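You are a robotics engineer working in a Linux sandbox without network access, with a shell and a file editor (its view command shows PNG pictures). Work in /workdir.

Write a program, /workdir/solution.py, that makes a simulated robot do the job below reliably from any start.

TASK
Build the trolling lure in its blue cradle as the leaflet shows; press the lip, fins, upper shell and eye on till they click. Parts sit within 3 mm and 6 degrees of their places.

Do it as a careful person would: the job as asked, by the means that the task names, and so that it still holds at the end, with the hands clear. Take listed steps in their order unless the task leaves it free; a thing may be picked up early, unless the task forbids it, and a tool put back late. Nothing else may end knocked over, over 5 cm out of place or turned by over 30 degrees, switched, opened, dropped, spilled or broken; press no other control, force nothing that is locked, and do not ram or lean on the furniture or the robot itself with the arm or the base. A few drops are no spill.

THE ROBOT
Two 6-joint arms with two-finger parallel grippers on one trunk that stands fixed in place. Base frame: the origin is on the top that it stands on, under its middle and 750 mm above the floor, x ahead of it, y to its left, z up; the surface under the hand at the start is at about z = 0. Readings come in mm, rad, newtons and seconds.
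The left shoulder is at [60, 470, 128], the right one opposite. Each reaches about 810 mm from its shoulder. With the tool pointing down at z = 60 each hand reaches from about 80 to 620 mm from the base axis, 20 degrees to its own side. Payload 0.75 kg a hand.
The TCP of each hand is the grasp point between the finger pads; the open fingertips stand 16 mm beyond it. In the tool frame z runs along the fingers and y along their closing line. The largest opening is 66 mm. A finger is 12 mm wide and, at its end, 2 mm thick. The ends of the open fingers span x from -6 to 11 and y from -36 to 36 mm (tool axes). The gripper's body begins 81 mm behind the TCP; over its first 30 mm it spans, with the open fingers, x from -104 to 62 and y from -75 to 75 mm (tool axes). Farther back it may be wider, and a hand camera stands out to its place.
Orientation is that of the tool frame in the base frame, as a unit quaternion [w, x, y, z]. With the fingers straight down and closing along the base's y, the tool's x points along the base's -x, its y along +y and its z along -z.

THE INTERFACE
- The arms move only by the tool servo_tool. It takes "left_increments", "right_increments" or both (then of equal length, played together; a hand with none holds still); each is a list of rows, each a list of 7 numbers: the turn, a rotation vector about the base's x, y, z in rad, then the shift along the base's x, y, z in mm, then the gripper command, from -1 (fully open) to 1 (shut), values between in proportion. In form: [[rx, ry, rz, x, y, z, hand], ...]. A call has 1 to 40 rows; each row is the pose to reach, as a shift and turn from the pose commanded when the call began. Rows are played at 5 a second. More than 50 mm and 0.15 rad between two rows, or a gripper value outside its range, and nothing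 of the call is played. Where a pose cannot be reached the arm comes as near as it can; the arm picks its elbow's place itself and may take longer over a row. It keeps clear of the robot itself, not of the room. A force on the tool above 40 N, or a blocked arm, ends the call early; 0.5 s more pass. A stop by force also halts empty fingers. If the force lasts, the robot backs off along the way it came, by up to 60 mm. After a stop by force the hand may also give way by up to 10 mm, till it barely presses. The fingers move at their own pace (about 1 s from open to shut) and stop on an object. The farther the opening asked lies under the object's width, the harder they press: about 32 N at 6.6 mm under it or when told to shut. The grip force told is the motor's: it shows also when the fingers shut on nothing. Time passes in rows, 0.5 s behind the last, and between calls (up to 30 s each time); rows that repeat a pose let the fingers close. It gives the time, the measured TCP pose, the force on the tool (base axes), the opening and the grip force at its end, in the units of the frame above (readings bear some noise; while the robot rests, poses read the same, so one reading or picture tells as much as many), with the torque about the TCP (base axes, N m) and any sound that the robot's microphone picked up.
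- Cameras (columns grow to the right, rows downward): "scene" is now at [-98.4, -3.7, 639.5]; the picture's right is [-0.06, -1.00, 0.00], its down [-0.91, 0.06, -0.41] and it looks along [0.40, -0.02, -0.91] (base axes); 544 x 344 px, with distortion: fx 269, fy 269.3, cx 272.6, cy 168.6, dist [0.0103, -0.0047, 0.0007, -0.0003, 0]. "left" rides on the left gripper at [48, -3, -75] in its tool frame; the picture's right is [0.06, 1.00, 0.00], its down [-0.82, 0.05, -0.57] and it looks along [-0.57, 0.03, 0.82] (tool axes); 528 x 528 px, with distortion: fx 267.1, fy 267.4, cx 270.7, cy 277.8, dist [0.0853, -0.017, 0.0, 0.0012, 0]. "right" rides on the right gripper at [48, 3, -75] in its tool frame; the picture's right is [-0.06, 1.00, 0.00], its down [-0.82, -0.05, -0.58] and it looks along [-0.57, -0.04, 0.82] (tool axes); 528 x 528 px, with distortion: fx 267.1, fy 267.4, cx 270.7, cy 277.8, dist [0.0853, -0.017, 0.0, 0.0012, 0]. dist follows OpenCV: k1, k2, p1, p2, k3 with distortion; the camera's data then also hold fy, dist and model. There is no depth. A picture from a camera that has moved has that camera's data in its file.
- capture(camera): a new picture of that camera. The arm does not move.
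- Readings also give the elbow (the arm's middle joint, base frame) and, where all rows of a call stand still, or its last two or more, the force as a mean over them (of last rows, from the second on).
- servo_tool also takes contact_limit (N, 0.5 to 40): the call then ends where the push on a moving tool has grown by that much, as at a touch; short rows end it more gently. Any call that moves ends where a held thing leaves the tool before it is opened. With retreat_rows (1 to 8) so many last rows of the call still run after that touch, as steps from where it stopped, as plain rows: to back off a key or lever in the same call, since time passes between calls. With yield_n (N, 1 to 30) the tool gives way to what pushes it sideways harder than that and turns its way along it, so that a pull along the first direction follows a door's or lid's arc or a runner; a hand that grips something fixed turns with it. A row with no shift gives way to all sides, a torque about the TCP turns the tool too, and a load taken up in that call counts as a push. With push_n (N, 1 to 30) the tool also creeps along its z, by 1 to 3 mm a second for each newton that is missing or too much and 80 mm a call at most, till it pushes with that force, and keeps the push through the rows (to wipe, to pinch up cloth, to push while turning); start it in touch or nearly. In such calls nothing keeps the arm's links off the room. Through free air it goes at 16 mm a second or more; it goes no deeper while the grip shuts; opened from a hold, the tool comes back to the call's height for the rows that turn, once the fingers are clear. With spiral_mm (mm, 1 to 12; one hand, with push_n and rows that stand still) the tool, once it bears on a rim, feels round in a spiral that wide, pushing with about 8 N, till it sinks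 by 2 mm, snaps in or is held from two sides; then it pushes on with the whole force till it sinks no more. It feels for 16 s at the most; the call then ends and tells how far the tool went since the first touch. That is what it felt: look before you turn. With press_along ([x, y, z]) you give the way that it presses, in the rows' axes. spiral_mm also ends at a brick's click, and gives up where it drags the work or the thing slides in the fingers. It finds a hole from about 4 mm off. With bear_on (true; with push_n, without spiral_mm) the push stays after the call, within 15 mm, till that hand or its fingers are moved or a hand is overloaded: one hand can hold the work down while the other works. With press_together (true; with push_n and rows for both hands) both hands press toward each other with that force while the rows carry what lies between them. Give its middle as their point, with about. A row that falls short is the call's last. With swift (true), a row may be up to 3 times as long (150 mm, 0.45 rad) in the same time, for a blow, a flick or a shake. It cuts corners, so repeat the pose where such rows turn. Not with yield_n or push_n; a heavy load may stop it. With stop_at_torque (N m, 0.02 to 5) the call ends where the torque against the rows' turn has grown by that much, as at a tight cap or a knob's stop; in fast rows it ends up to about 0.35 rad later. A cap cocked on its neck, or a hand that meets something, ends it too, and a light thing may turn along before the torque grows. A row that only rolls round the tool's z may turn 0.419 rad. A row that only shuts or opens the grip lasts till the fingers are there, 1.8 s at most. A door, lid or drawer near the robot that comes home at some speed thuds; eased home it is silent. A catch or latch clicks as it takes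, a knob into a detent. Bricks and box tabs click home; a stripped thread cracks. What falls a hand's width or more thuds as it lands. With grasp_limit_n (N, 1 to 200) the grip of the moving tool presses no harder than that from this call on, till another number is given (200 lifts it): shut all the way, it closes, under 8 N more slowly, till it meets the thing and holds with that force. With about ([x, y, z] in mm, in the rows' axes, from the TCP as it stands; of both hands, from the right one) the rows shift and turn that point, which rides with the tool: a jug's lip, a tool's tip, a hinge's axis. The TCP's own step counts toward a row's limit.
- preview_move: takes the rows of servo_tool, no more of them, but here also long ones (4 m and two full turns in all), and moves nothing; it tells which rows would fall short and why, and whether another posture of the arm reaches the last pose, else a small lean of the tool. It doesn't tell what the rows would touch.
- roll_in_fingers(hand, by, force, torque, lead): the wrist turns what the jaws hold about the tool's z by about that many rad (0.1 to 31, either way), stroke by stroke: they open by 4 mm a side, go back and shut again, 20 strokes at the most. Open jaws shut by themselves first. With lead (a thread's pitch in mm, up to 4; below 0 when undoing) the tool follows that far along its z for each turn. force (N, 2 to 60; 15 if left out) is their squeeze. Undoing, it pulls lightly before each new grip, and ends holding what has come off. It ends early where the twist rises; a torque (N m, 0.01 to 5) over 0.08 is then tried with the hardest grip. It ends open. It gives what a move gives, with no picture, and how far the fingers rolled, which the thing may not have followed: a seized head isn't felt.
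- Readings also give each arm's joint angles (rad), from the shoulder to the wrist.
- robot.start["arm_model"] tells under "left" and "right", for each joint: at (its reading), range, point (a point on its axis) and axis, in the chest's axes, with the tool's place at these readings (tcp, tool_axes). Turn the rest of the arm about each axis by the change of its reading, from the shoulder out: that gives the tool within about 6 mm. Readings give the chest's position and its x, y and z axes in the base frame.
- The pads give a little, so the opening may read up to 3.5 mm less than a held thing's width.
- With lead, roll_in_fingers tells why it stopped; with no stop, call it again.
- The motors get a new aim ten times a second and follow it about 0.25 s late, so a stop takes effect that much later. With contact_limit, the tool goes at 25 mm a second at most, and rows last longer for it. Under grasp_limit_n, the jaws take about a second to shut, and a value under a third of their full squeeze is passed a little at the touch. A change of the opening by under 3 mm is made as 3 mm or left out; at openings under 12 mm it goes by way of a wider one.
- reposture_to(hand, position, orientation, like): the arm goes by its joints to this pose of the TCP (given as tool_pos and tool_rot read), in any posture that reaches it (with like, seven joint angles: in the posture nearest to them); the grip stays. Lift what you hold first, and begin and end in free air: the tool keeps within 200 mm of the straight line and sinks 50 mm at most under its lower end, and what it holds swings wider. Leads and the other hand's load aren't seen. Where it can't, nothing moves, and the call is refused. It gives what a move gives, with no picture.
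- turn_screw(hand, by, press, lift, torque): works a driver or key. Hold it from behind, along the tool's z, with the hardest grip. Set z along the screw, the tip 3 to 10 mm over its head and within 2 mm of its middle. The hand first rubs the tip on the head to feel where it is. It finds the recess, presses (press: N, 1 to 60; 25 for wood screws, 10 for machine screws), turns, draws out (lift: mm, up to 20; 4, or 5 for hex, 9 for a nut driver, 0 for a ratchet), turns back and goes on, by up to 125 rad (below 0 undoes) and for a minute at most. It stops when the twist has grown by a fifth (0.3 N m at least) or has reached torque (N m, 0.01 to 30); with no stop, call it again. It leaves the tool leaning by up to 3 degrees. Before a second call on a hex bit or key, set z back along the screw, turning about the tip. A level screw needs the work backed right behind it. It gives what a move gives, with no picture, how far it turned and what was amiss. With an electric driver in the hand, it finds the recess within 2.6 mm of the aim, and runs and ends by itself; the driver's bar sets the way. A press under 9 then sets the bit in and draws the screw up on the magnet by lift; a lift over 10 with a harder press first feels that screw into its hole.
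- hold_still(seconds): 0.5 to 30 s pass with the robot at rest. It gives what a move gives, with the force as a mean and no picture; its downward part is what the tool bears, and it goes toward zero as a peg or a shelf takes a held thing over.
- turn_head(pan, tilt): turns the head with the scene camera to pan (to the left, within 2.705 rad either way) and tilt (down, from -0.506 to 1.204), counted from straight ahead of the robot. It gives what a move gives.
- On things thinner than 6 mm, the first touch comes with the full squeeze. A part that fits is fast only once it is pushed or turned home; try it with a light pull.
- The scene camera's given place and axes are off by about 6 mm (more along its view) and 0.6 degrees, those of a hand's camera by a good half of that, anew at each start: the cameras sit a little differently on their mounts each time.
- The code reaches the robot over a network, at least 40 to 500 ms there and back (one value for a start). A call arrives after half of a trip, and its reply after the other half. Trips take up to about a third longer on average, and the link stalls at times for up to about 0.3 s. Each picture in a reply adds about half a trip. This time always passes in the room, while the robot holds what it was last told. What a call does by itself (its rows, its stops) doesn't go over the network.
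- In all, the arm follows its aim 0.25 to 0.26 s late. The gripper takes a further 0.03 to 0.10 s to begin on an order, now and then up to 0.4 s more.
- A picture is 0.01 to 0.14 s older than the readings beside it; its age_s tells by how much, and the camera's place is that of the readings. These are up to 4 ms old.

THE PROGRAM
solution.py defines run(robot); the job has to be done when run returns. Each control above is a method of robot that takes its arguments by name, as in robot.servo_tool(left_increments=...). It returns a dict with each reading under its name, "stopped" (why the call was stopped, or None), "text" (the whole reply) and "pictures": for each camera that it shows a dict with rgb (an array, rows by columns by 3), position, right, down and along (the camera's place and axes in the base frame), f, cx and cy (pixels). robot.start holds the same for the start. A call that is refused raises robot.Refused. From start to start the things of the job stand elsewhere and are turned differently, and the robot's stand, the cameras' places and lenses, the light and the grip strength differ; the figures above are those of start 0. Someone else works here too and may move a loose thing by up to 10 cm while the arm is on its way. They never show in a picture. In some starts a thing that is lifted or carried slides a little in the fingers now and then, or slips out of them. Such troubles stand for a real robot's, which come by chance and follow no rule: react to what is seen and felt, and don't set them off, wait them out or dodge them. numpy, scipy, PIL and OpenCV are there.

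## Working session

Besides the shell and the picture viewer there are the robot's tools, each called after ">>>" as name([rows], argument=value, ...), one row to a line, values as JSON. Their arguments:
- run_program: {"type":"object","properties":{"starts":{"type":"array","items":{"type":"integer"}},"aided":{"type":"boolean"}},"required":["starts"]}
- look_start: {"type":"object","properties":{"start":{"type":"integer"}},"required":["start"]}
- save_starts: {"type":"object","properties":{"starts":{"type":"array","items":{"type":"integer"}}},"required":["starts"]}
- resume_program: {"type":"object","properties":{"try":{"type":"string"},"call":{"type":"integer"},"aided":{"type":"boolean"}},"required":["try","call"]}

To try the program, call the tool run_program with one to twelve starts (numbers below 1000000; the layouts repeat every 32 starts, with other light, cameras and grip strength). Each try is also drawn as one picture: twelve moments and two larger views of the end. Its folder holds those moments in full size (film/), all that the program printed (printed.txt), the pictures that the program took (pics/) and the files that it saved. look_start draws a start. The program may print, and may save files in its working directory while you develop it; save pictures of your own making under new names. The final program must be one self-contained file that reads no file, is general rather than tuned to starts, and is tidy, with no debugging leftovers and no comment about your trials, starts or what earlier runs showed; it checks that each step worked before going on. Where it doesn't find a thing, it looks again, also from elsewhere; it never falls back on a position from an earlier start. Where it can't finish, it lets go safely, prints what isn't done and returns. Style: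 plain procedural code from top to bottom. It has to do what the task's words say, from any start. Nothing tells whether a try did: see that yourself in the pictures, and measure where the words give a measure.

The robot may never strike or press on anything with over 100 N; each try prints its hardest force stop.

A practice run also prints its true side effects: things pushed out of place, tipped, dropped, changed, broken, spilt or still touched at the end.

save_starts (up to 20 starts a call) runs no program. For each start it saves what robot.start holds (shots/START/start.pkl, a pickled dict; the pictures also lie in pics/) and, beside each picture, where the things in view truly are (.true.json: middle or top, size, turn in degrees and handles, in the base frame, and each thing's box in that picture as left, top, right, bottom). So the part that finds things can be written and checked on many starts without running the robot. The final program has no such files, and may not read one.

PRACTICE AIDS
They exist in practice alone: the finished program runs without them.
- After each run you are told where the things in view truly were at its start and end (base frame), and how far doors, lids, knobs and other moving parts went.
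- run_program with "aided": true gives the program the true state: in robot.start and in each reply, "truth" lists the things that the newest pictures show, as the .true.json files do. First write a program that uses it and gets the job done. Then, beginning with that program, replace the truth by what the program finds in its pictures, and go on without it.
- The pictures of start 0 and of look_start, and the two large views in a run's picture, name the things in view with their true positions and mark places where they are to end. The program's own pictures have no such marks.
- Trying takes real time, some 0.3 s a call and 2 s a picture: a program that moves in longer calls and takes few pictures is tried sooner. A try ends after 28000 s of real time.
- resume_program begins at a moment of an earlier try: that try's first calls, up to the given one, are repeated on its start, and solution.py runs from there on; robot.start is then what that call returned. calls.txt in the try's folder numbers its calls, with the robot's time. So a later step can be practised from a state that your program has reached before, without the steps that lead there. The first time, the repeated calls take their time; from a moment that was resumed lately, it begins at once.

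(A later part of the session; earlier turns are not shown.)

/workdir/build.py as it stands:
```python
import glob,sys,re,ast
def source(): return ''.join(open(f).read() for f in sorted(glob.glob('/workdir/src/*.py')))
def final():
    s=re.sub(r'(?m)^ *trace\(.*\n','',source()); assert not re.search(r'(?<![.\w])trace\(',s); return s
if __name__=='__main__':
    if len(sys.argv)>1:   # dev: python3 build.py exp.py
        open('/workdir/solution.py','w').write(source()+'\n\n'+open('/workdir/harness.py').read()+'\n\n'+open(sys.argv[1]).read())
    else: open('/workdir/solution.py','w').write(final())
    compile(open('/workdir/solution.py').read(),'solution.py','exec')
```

```bash
cd /workdir; cat src/f_finding.py
```

```text
# ---------------------------------------------------------------- finding the parts

# The colours a kind may have, against the mat's grey: log red over green, and log yellow over blue.
HUES = {'belly fin': (.7, 3, .1, 1.05), 'tail fin': (.6, 1.6, .6, 2.5), 'back fin': (-3, -.35, -.2, .8),
        'brass': (-.1, .55, .7, 3), 'eye': (-.1, .55, .7, 3), 'lead': (-.2, .2, -.3, .3), 'ball': (-.2, .25, -.2, .45),
        'swivel': (-.2, .25, -.3, .4), 'lip': (-.3, .15, -.35, .3), 'lower shell': (-.15, .3, -.1, .6),
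        'upper shell': (-.6, 1.2, .8, 4)}
YAWS = spin(2, np.radians(np.arange(0, 360, 15)))
FLIP, ON_SIDE = spin(0, np.pi), spin(1, np.pi / 2)
ROLLS = spin(1, np.radians((0, 30, -30, 60, -60, 90)))      # a swivel's barrel lies on any of its flats


def on_peg(toward):
    """A fin lies level on its holders, or on its peg and its blade's edge with either face up."""
    tipped = [turn(0.17 * np.cross(UP, face @ unit(toward))) @ face for face in (np.eye(3), FLIP)]
    return np.vstack([YAWS] + [YAWS @ R for R in tipped])


RESTING = {'ball': YAWS[:1], 'lead': np.vstack([YAWS[:1], YAWS[:12] @ ON_SIDE]),
           'brass': np.vstack([YAWS[:1], YAWS[:12] @ ON_SIDE]), 'swivel': np.vstack(YAWS @ ROLLS[:, None]),
           'eye': np.vstack([YAWS[:1], [FLIP], YAWS @ ON_SIDE, YAWS[::2] @ spin(1, 0.88)]),
           'lip': np.vstack([YAWS @ ON_SIDE, YAWS @ spin(0, 0.138)]), 'tail fin': on_peg((0, -1, 0))[:48],
           'belly fin': on_peg((-1, -.3, 0)), 'back fin': on_peg((1, 0, 0)),
           'lower shell': YAWS, 'upper shell': YAWS}
ANY_TILT = np.vstack([spin(1, np.radians((0, 45, 90, 135, 180)))]
                     + [spin(1, tilt) @ YAWS[::step] for tilt, step in zip(np.radians((30, 65, 115, 150)), (4, 3, 3, 4))]
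                     + [ON_SIDE @ YAWS[3::3]])
# The turns that leave a part looking the same.
OVER = np.array([np.eye(3), spin(1, np.pi)])
SAME = {kind: pose(R=turns) for kinds, turns in (
    (SHAPES, OVER[:1]), (('swivel', 'lip', 'tail fin'), OVER), (('lead', 'brass'), np.vstack([YAWS, YAWS @ FLIP])),
    (('eye',), YAWS), (('ball',), np.vstack([YAWS @ spin(0, roll) for roll in (0, -.2, .2)]))) for kind in kinds}
# These look the same either way up, but click only one way up, which has to be found by trying.
KEYED = ('lip', 'tail fin')
WAYS = {kind: turns[:1] if kind in KEYED else turns for kind, turns in SAME.items()}
# Where the kit's holders take the parts.
HOMES = {'lower shell': [pose((100, 129, 34))], 'upper shell': [pose((100, -140, 20))],
         'lead': [pose((-105, y, 21)) for y in (270, 220)], 'brass': [pose((-53, y, 20)) for y in (270, 220)],
         'ball': [pose((8, y, 24)) for y in (270, 220, 170)],
         'swivel': [pose((22, y, 23), spin(2, np.pi)) for y in (100, 38, -24)],
         'lip': [pose((28, -157.8, 31))], 'eye': [pose((28, -231.7, 20))]}
SURE = {'lower shell': .45, 'upper shell': .42, 'lead': .36, 'brass': .3, 'ball': .36, 'swivel': .45, 'lip': .48,
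        'belly fin': .45, 'back fin': .45, 'tail fin': .45, 'eye': .42}
MIDDLES = {kind: (cloud.min(0) + cloud.max(0)) / 2 for kind, cloud in CLOUDS.items()}
RADII = {kind: np.linalg.norm(cloud - MIDDLES[kind], axis=1).max() for kind, cloud in CLOUDS.items()}


def middle(kind, T):
    return carry(T, MIDDLES[kind][None])[..., 0, :]


def learn_grey(hand, views):
    spots = box(np.arange(-5, 60, 10), np.arange(-300, 300, 10), MAT_TOP)
    found = [colours(view, project(view, spots))[in_sight(view, spots)] for view in views]
    ARMS[hand]['grey'] = np.median(np.log(np.vstack(found) + 6), axis=0)


def in_sight(view, points):
    ahead = unit(points - view['pose'][:3, 3]) @ view['pose'][:3, 2] > 0.55
    return ahead & (sample(view['free'], project(view, points), False) > 0)


def has_hue(kind, view, rgb):
    red, green, blue = np.moveaxis(np.log(rgb + np.float32(6)) - ARMS[view['hand']]['grey'].astype(np.float32), -1, 0)
    low, high, dull, vivid = HUES[kind]
    redness, yellowness = red - green, (red + green) / 2 - blue
    return (low < redness) & (redness < high) & (dull < yellowness) & (yellowness < vivid)


def blocks_of(tops, bottom=MAT_TOP):
    return [box((x - a / 2, x + a / 2), (y - b / 2, y + b / 2), (bottom, top)) for x, y, a, b, top in tops]


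def rim_of(x, y, length, width, top):
    """A rectangle's rim as short pieces."""
    return [piece for side in (-.5, .5) for k in np.arange(-.45, .5, .1)
            for piece in ((x + side * length, y + k * width, 0, width / 10, top),
                          (x + k * length, y + side * width, length / 10, 0, top))]


WOODEN_BLOCKS = blocks_of(HOLDERS + STANDS)
RIB_BLOCKS = blocks_of(RIBS + POSTS)
RIM_BLOCKS = blocks_of(rim_of(*PLATE)) + blocks_of(rim_of(0, 0, *2 * MAT_HALF, MAT_TOP), 0)


def floor_at(places, lure_too=True):
    """The height of the table, the mat, the cradle's plate or the lower shell's face at these places."""
    on_plate = (np.abs(places[..., :2] - PLATE[:2]) < np.array(PLATE[2:4]) / 2).all(-1)
    floor = np.where(on_plate, PLATE[4], MAT_TOP * (np.abs(places[..., :2]) < MAT_HALF).all(-1))
    if lure_too and any(part['seat'] is not None for part in PARTS):
        x, y = np.moveaxis(places[..., :2] - CRADLE[:2, 3], -1, 0)
        floor = np.where(np.abs(x) < np.interp(y, *np.transpose(SHELL_WIDTHS), left=0, right=0), CRADLE[2, 3], floor)
    return floor


def is_grey(kind):
    return HUES[kind][0] < 0 < HUES[kind][1] and HUES[kind][2] < 0


def unexplained(views, kind, spots):
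    """A map over the spots, of a kind's colour or, if it is grey, of edges that nothing known explains."""
    known = [part for part in PARTS if part['kind'] != 'lower shell' or part['seat'] is None]
    total = weights = np.zeros(spots.shape[:2])
    for view in views:
        free = without(view, known, 10)['free']
        for block in WOODEN_BLOCKS + is_grey(kind) * (RIB_BLOCKS + RIM_BLOCKS * (kind != 'ball')):
            blot(free, view, block, 7)
        pixels = project(view, spots)
        if kind == 'ball':
            signs = 2 * shine(view, spots - 2 * UP)
        elif is_grey(kind):
            plain = cv2.morphologyEx(view['smooth'], cv2.MORPH_OPEN, np.ones((3, 3)))
            plain = cv2.GaussianBlur(np.log(plain / np.float32(64) + 12), (0, 0), 0.8)
            edges = np.sqrt(sum(cv2.Sobel(plain, cv2.CV_32F, *k) ** 2 for k in ((1, 0), (0, 1))).mean(2)) / 8
            signs = np.clip((sample(edges, pixels) - .015) / .05, 0, 1)
        else:
            signs = has_hue(kind, view, colours(view, pixels))
        near = np.minimum(150 / np.linalg.norm(spots - view['pose'][:3, 3], axis=-1), 1) ** 2
        weight = in_sight(dict(view, free=free), spots) * near
        total, weights = total + weight * signs, weights + weight
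    return cv2.GaussianBlur(total, (0, 0), 1) / (cv2.GaussianBlur(weights, (0, 0), 1) + 0.1)


def best_views(views, place, count=4):
    """The nearest views that show a place, from differing sides."""
    around = place + box((-7, 7), (-7, 7), (0,))
    showing = [view for view in views if in_sight(view, around).sum() >= 3]
    chosen = []
    for view in sorted(showing, key=lambda view: np.linalg.norm(view['pose'][:3, 3] - place)):
        if all(np.linalg.norm(view['pose'][:3, 3] - other['pose'][:3, 3]) > 15 for other in chosen):
            chosen.append(view)
    return chosen[:count]


def slide_over(kind, views, T, shifts):
    """The best of these shifts of a pose, by the edges under its outline, and its score."""
    total, count = 0, 10
    for view in views:
        points, at, normal, bright = silhouette(kind, view, T)
        points, at, normal, bright = (column[::len(at) // 30 + 1] for column in (points, at, normal, bright))
        guides = carry(T, points if 'shell' in kind else MIDDLES[kind][None])
        moved = at + project(view, guides + shifts[:, None]) - project(view, guides)
        if len(at):
            apart = 1.5 + RADII[kind] / 20
            inside, outside = colours(view, moved - apart * normal), colours(view, moved + apart * normal)
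            step = contrast(inside, outside, bright, SHAPES[kind][1]) * 60 / ((inside + outside).mean(-1) / 2 + 12)
            total, count = total + np.clip(step / 20, -0.3, 1).sum(1), count + len(at)
    return (total.max() / count, shifted(T, shifts[total.argmax()])) if count > 10 else (0.0, T)


def likeness(kind, views, T):
    """The share of the part's body that shows the part's colour. Glare may pale a colour in some of the views."""
    body = carry(T, MIDDLES[kind] + 0.8 * (CLOUDS[kind][::len(CLOUDS[kind]) // 100] - MIDDLES[kind]))
    seen = [has_hue(kind, view, colours(view, project(view, body))[in_sight(view, body)]) for view in views]
    shares = [like.mean() for like in seen if len(like) > 10] or [0]
    return np.mean(shares) if is_grey(kind) else max(shares)


def shine(view, places):
    """How much of a highlight shows where balls at these places would mirror the lamps overhead, from 0 to 1."""
    mirror = places + 6 * unit(unit(view['pose'][:3, 3] - places) + UP)
    return sample(view['glint'], project(view, mirror)) / 255


def by_shine(views, T):
    """A ball's pose moved to where its highlight shows best, and how well."""
    places = T[:3, 3] + box(np.arange(-5, 5.1, 0.5), np.arange(-5, 5.1, 0.5), 0)
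    seen = np.array([in_sight(view, places) for view in views] + [0 * places[:, 0]])
    level = sum(shine(view, places) * weight for view, weight in zip(views, seen)) / (seen.sum(0) + 0.3)
    best = cv2.GaussianBlur(level.reshape(21, 21), (0, 0), 2).argmax()
    return pose(places[best], T[:3, :3]), level[best]


def outshines(views, place, radii=(5.5, 7.5)):
    """How much brighter the middle of a ball at this place is than the most of it and its rim, from 0 to 1."""
    inner = place + box(*[np.linspace(-2.8, 2.8, 7)] * 3)
    ratios = [0.0]
    for view in views:
        ray = unit(place - view['pose'][:3, 3])
        across = unit(np.cross(ray, (1, 0, 0)))
        rim = place + lathe([(radius, 0) for radius in radii]) @ np.array([across, np.cross(ray, across), ray])
        values = [colours(view, project(view, points)).min(-1) + 12 for points in (inner, rim)]
        ratios.append(np.percentile(values[0], 99) / max(np.percentile(values[0], 65), np.percentile(values[1], 80)))
    return np.clip((np.mean(ratios[1:] or ratios) - 1.05) / 0.4, 0, 1)


def by_ring(views, T):
    """A swivel's pose rolled onto the flat at which its bright ring shows best."""
    centre, ring = carry(T, np.array([[0, 23, 0]])), lathe([(4.9, 0)], 24)[np.r_[:15, 22:24]] + [0, 23, 0]
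    total = 0.05 * (np.arange(len(ROLLS)) == 0)
    for view in views:
        if in_sight(view, carry(T, ring)).mean() > 0.8:
            scale = view['focal'][0] / np.linalg.norm(view['pose'][:3, 3] - centre)
            at = project(view, carry(T @ pose(R=ROLLS), ring))[:, None]
            outward = unit(at - project(view, centre))
            at = at + scale * box(np.arange(-1.5, 1.6, .25), np.arange(-1.5, 1.6, .25), 0)[:, None, :2]
            on, *beside = (np.log(colours(view, at + scale * by * outward).mean(-1) + 12) for by in (0, 1.6, -1.6))
            total = total + np.clip(on - np.max(beside, axis=0), 0, 0.6).mean(-1).max(-1)
    return T @ pose(R=ROLLS[total.argmax()])


def by_pupil(views, T):
    """The pose of an eye near T, of all the ways it may lie, that its outline and its black pupil bear out best."""
    head, fits = pose((0, 0, 3.5)), []
    for R in RESTING['eye']:
        fitted, score = fit_part('eye', views, pose((T @ head)[:3, 3], R) @ inverse(head), [.08] * 3 + [2] * 3, (4, 3, 2))
        for view in views:
            pupil, iris = (np.percentile(colours(view, project(view, carry(fitted, lathe([ring]))))[:, 0], share) + 12
                           for ring, share in (((1.8, 9), 50), ((5, 7.8), 30)))
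            facing = np.clip(fitted[:3, 2] @ unit(view['pose'][:3, 3] - T[:3, 3]) / 0.3, 0, 1)
            score += facing * np.clip(np.log(iris / pupil) - 0.3, -0.3, 0.3) / len(views)
        fits.append((score, fitted))
    return max(fits, key=lambda fit: fit[0])[1]


def by_shade(views, T):
    """How much its shade speaks for a weight at T: even all over its top if it stands, and just along its length if it lies."""
    upright, along = abs(T[2, 2]) > 0.9, T[:3, 2]
    lines = (lathe([(1, 11), (3.5, 11)])[None] if upright else 6.5 * (turn(np.outer(np.linspace(-.7, .7, 5), along)) @ UP)[:, None]
             + np.outer([-15, *np.linspace(-8, 8, 9), 15], along))
    shades = np.log([colours(view, project(view, T[:3, 3] + lines)).mean(-1) + 6 for view in views] or [1 + 0 * lines[..., 0]])
    if not upright and np.median(np.abs(shades[..., [0, -1]] - shades[..., [1, -2]]).mean(1), axis=0).min() < 0.1:
        return 0.6
    return 1.35 if np.median(shades[..., 1:-1].std(-1).mean(-1)) < 0.06 else 0.9


def tried_at(kind, views, place, thorough=False):
    """The likeliest poses of a part of this kind at a place: at rest on the floor or, if thorough, in any way."""
    size, turns = RADII[kind], RESTING[kind]
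    reach = np.linspace(-1, 1, 7) * max(size / 3, 5.4)
    shifts = box(reach, reach, (0, 6, 12) if 'fin' in kind or thorough else (0,))
    floors = np.unique(floor_at(place + box((-6, 0, 6), (-6, 0, 6), 0))) if size < 15 or thorough else [floor_at(place)]
    if kind == 'ball':
        return [pose((*place[:2], floor + 6)) for floor in floors]
    if 'shell' in kind:
        turns = (spin(2, np.radians(np.arange(0, 360, 6)))[:, None] @ spin(0, np.array([0, -.15, .15])[:1 + 2 * thorough]))
        shifts, floors = box(np.arange(-35, 36, 7), np.arange(-35, 36, 7), (0, 11, 22)), [floor_at(place)]
    elif thorough:
        turns = YAWS[::2, None] @ ANY_TILT[:len(ANY_TILT) if size > 15 else 5]
    tries = []
    for floor in floors:
        for R in turns.reshape(-1, 3, 3):
            T = pose(place - R @ MIDDLES[kind], R)
            T[2, 3] = floor - (CLOUDS[kind] @ R[2]).min()
            tries.append(slide_over(kind, views[:4 - thorough], T, shifts))
    tries.sort(key=lambda tried: -tried[0])
    return [T for score, T in tries[:8 if thorough else 4 if size > 15 else 2] if score > 0.2]


def settled(kind, views, T, thorough=False):
    """A part fitted from a rough pose, with a score for how well the pictures bear it out."""
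    if RADII[kind] > 15:
        for reaches in [(14, 11, 8)] * ('shell' in kind) + [(8, 6, 4, 3), (5, 3, 2, 2)]:
            T, share = fit_part(kind, views, T, [0.3] * 3 + [6] * 3, reaches)
    elif kind == 'ball':
        T, glint = by_shine(views, T)
        T, share = fit_part(kind, views, T, [0.1] * 3 + [0.3, 0.3, 0.1], (3, 2, 2))
        share = glint * outshines(views, T[:3, 3]) * (0.6 + min(share, 0.4))
    else:
        # The shadow beside a lying lead weight can pass for its edge.
        starts = shifted(T, np.outer((0, -2.4, 2.4), np.cross(UP, T[:3, 2]))) if kind == 'lead' and abs(T[2, 2]) < 0.5 else [T]
        spread = [0.1 + 0.2 * thorough] * 3 + [6, 6, 0.4 + 3 * thorough]
        T, share = max((fit_part(kind, views, start, spread, (4, 3, 2, 2)) for start in starts), key=lambda fit: fit[1])
    points = carry(T, CLOUDS[kind][::4])
    if kind == 'lead':
        share *= by_shade(views, T)
    if RADII[kind] < 15:
        share *= min(np.mean([in_sight(view, points).mean() for view in views] or [0]) / 0.9, 1)
    floors = np.array([floor_at(points + by, False) for by in box((-3, 3), (-3, 3), 0)])
    lies = ((floors.min(0) - points[:, 2]).max() < 4 and (points[:, 2] - floor_at(points)).min() < 17
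            and WORLD['walls'][cells(middle(kind, T))] < 2)
    score = share * min(likeness(kind, views, T) / 0.4, 1) * (lies or 'shell' in kind) * (1 if len(views) > 1 else 0.5)
    for other, place in WORLD['doubted'] if 'fin' not in kind else []:
        score *= 0.8 if other == kind and np.linalg.norm(place - middle(kind, T)) < 6 else 1
    return {'kind': kind, 'pose': T, 'score': score, 'hand': None, 'seat': None, 'views': views}


def levelled(kind, R, resting):
    """R tipped into the nearest of these ways of lying."""
    ups = (resting[:, 2] @ SAME[kind][:, :3, :3]).reshape(-1, 3)
    return turn(np.cross(R @ ups[(ups @ R[2]).argmax()], UP)) @ R


def rested(kind, views, T):
    """A fitted pose, or, if the pictures bear that out about as well, the like one at rest on the ground or in a holder."""
    if kind == 'ball':
        return T
    T = by_pupil(views, T) if kind == 'eye' else T
    homes = [home for home in HOMES.get(kind, []) if np.linalg.norm(home[:3, 3] - T[:3, 3]) < 4 + 4 * (kind == 'lip')]
    ways = homes[0][:3, :3] @ ROLLS[:None if kind == 'swivel' else 1] if homes else RESTING[kind]
    level = levelled(kind, T[:3, :3], ways)
    level = pose(middle(kind, T) - level @ MIDDLES[kind], level)
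    points = carry(level, CLOUDS[kind])
    ground = np.min([WORLD['ground'][cells(points + by)] for by in box((-1.5, 1.5), (-1.5, 1.5), 0)], axis=0)
    drop = homes[0][2, 3] - level[2, 3] if homes else (np.maximum(ground, floor_at(points)) - points[:, 2]).max()
    spread = [.01, .01, .1, 3, 3, .2]
    sight = np.sum([unit(view['pose'][:3, 3] - level[:3, 3]) for view in views] + [UP], axis=0)
    level, share = fit_part(kind, views, shifted(level, drop * sight / sight[2]), spread, (5, 3, 2, 2))
    if kind == 'swivel':
        level, share = fit_part(kind, views, by_ring(views, level), spread, (3, 2, 2))
    free = fit_part(kind, views, T, POSE_NOISE, (2,))[1]
    trace('rested', displacement(T, level), share, free)
    return level if -14 < drop < 5 and share > (0.9 if 'fin' in kind or drop < -5 else 0.8) * free else T


def candidates(views, kind, around, radius, thorough):
    """Fits of a kind at the places where the views show most signs of it."""
    xs, ys = (np.arange(c - r, c + r, 2.0) for c, r in zip(around, radius))
    spots = np.stack([*np.meshgrid(xs, ys, indexing='ij'), np.zeros((len(xs), len(ys)))], -1)
    open_table = cv2.erode(WORLD['walls'][cells(spots)], np.ones((7, 7))) == 0
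    count = (20 if RADII[kind] < 15 else 12) if is_grey(kind) and 'shell' not in kind else 4 + 6 * (RADII[kind] < 15)
    found, tried = [], [np.full(3, np.inf)]
    clear = [without(view, [part for part in PARTS if part['kind'] != 'lower shell' or part['seat'] is None], 3)
             for view in views]
    for height in {'lead': (8, 20), 'lip': (3, 22), 'ball': (8,)}.get(kind, (8, 20)[:1 + thorough]):
        spots[..., 2] = floor_at(spots) + height
        blur = 7.5 if (kind, height) == ('lip', 3) else max(RADII[kind] / 6, 2)
        level = cv2.GaussianBlur((unexplained(views, kind, spots) * open_table).astype(np.float32), (0, 0), blur)
        peaks = np.argwhere((level == cv2.dilate(level, np.ones((5, 5)))) & (level > 0.1))
        for place in spots[tuple(peaks[np.argsort(-level[tuple(peaks.T)])].T)][:count // (1 + 2 * thorough)]:
            if np.linalg.norm((tried - place)[:, :2], axis=1).min() > 3:
                tried.append(place)
                near = best_views(clear, place)
                found += [settled(kind, near, T, thorough) for T in tried_at(kind, near, place, thorough)]
    return found


def apart(part, other):
    """Whether a part can be where it is said to be, given another one. Things may lie on the lure."""
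    if other['seat'] is not None and 'shell' in part['kind'] + other['kind']:
        return True
    inner = [carry(one['pose'], MIDDLES[one['kind']] + 0.7 * (CLOUDS[one['kind']][::8] - MIDDLES[one['kind']]))[:, :2]
             for one in (part, other)]
    return cKDTree(inner[0]).query(inner[1])[0].min() > 1.5


def missing():
    return {kind: count for kind in SHAPES
            if (count := len(SEATS.get(kind, [0])) - sum(part['kind'] == kind for part in PARTS)) > 0}


def accept(found, least):
    for part in sorted(found, key=lambda part: -part['score']):
        if part['score'] > least * SURE[part['kind']] and part['kind'] in missing() and all(
                apart(part, other) for other in PARTS if other['hand'] is None):
            part['pose'] = rested(part['kind'], part.pop('views'), part['pose'])
            if part['kind'] in KEYED and part['pose'][2, 2] < 0:
                part['pose'] = part['pose'] @ pose(R=OVER[1])
            PARTS.append(part)


def find_parts(views, around=(60, 0), radius=(310, 480), wanted=SHAPES, thorough=False, least=1.0):
    """Adds to the known parts those of the missing ones that these views show."""
    accept([settled(kind, best_views(views, middle(kind, T)), T) for kind in missing() for T in HOMES.get(kind, [])
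            if kind in wanted and (np.abs(T[:2, 3] - around) < radius).all()], 1.3)
    for kinds in (('lower shell', 'upper shell'), ('tail fin', 'belly fin', 'back fin', 'eye', 'brass'),
                  ('lip', 'swivel'), ('ball', 'lead')):
        accept([part for kind in kinds if kind in missing() and kind in wanted
                for way in {thorough, thorough or 'fin' in kind}
                for part in candidates(views, kind, around, radius, way)], least)


def find_leaflet(views):
    """The pose of the middle of the leaflet's lower edge, or None."""
    xs, ys = np.arange(130, 230.0), np.arange(-390, 390.0)
    spots = np.stack([*np.meshgrid(xs, ys, indexing='ij'), np.zeros((len(xs), len(ys)))], -1)
    rise, weight = 0, 0.1
    for view in views:
        seen = in_sight(view, spots)
        value = np.log(colours(view, project(view, spots)).mean(-1) + 12)
        step = np.roll(value, -5, 0) - np.roll(value, 1, 0)
        rise, weight = rise + seen * np.clip(step / 0.3, -1, 1), weight + seen
    along = np.r_[np.arange(-206, 207, 4), np.outer((-1, 1), np.arange(216, 260, 4)).ravel()]
    tries = box(np.arange(154, 202), np.arange(-120, 121, 3), np.radians(np.arange(-4, 4.1, 0.5)))
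    points = np.dstack([tries[:, 1:2] + along - ys[0], tries[:, :1] - tries[:, 2:] * along - xs[0]])
    score = (sample((rise / weight).astype(np.float32), points) * np.sign(LEAFLET_HALF - np.abs(along))).mean(1)
    x, y, yaw = tries[score.argmax()]
    return pose((x, y, 0), spin(2, yaw)) if score.max() > 0.3 else None
```

```bash
cd /workdir; python3 build.py exp2.py; rm -rf old/src_042; cp -r src old/src_042; df -h . | tail -1
```

```text
/dev/vda        252G   19G   63G  23% /
```

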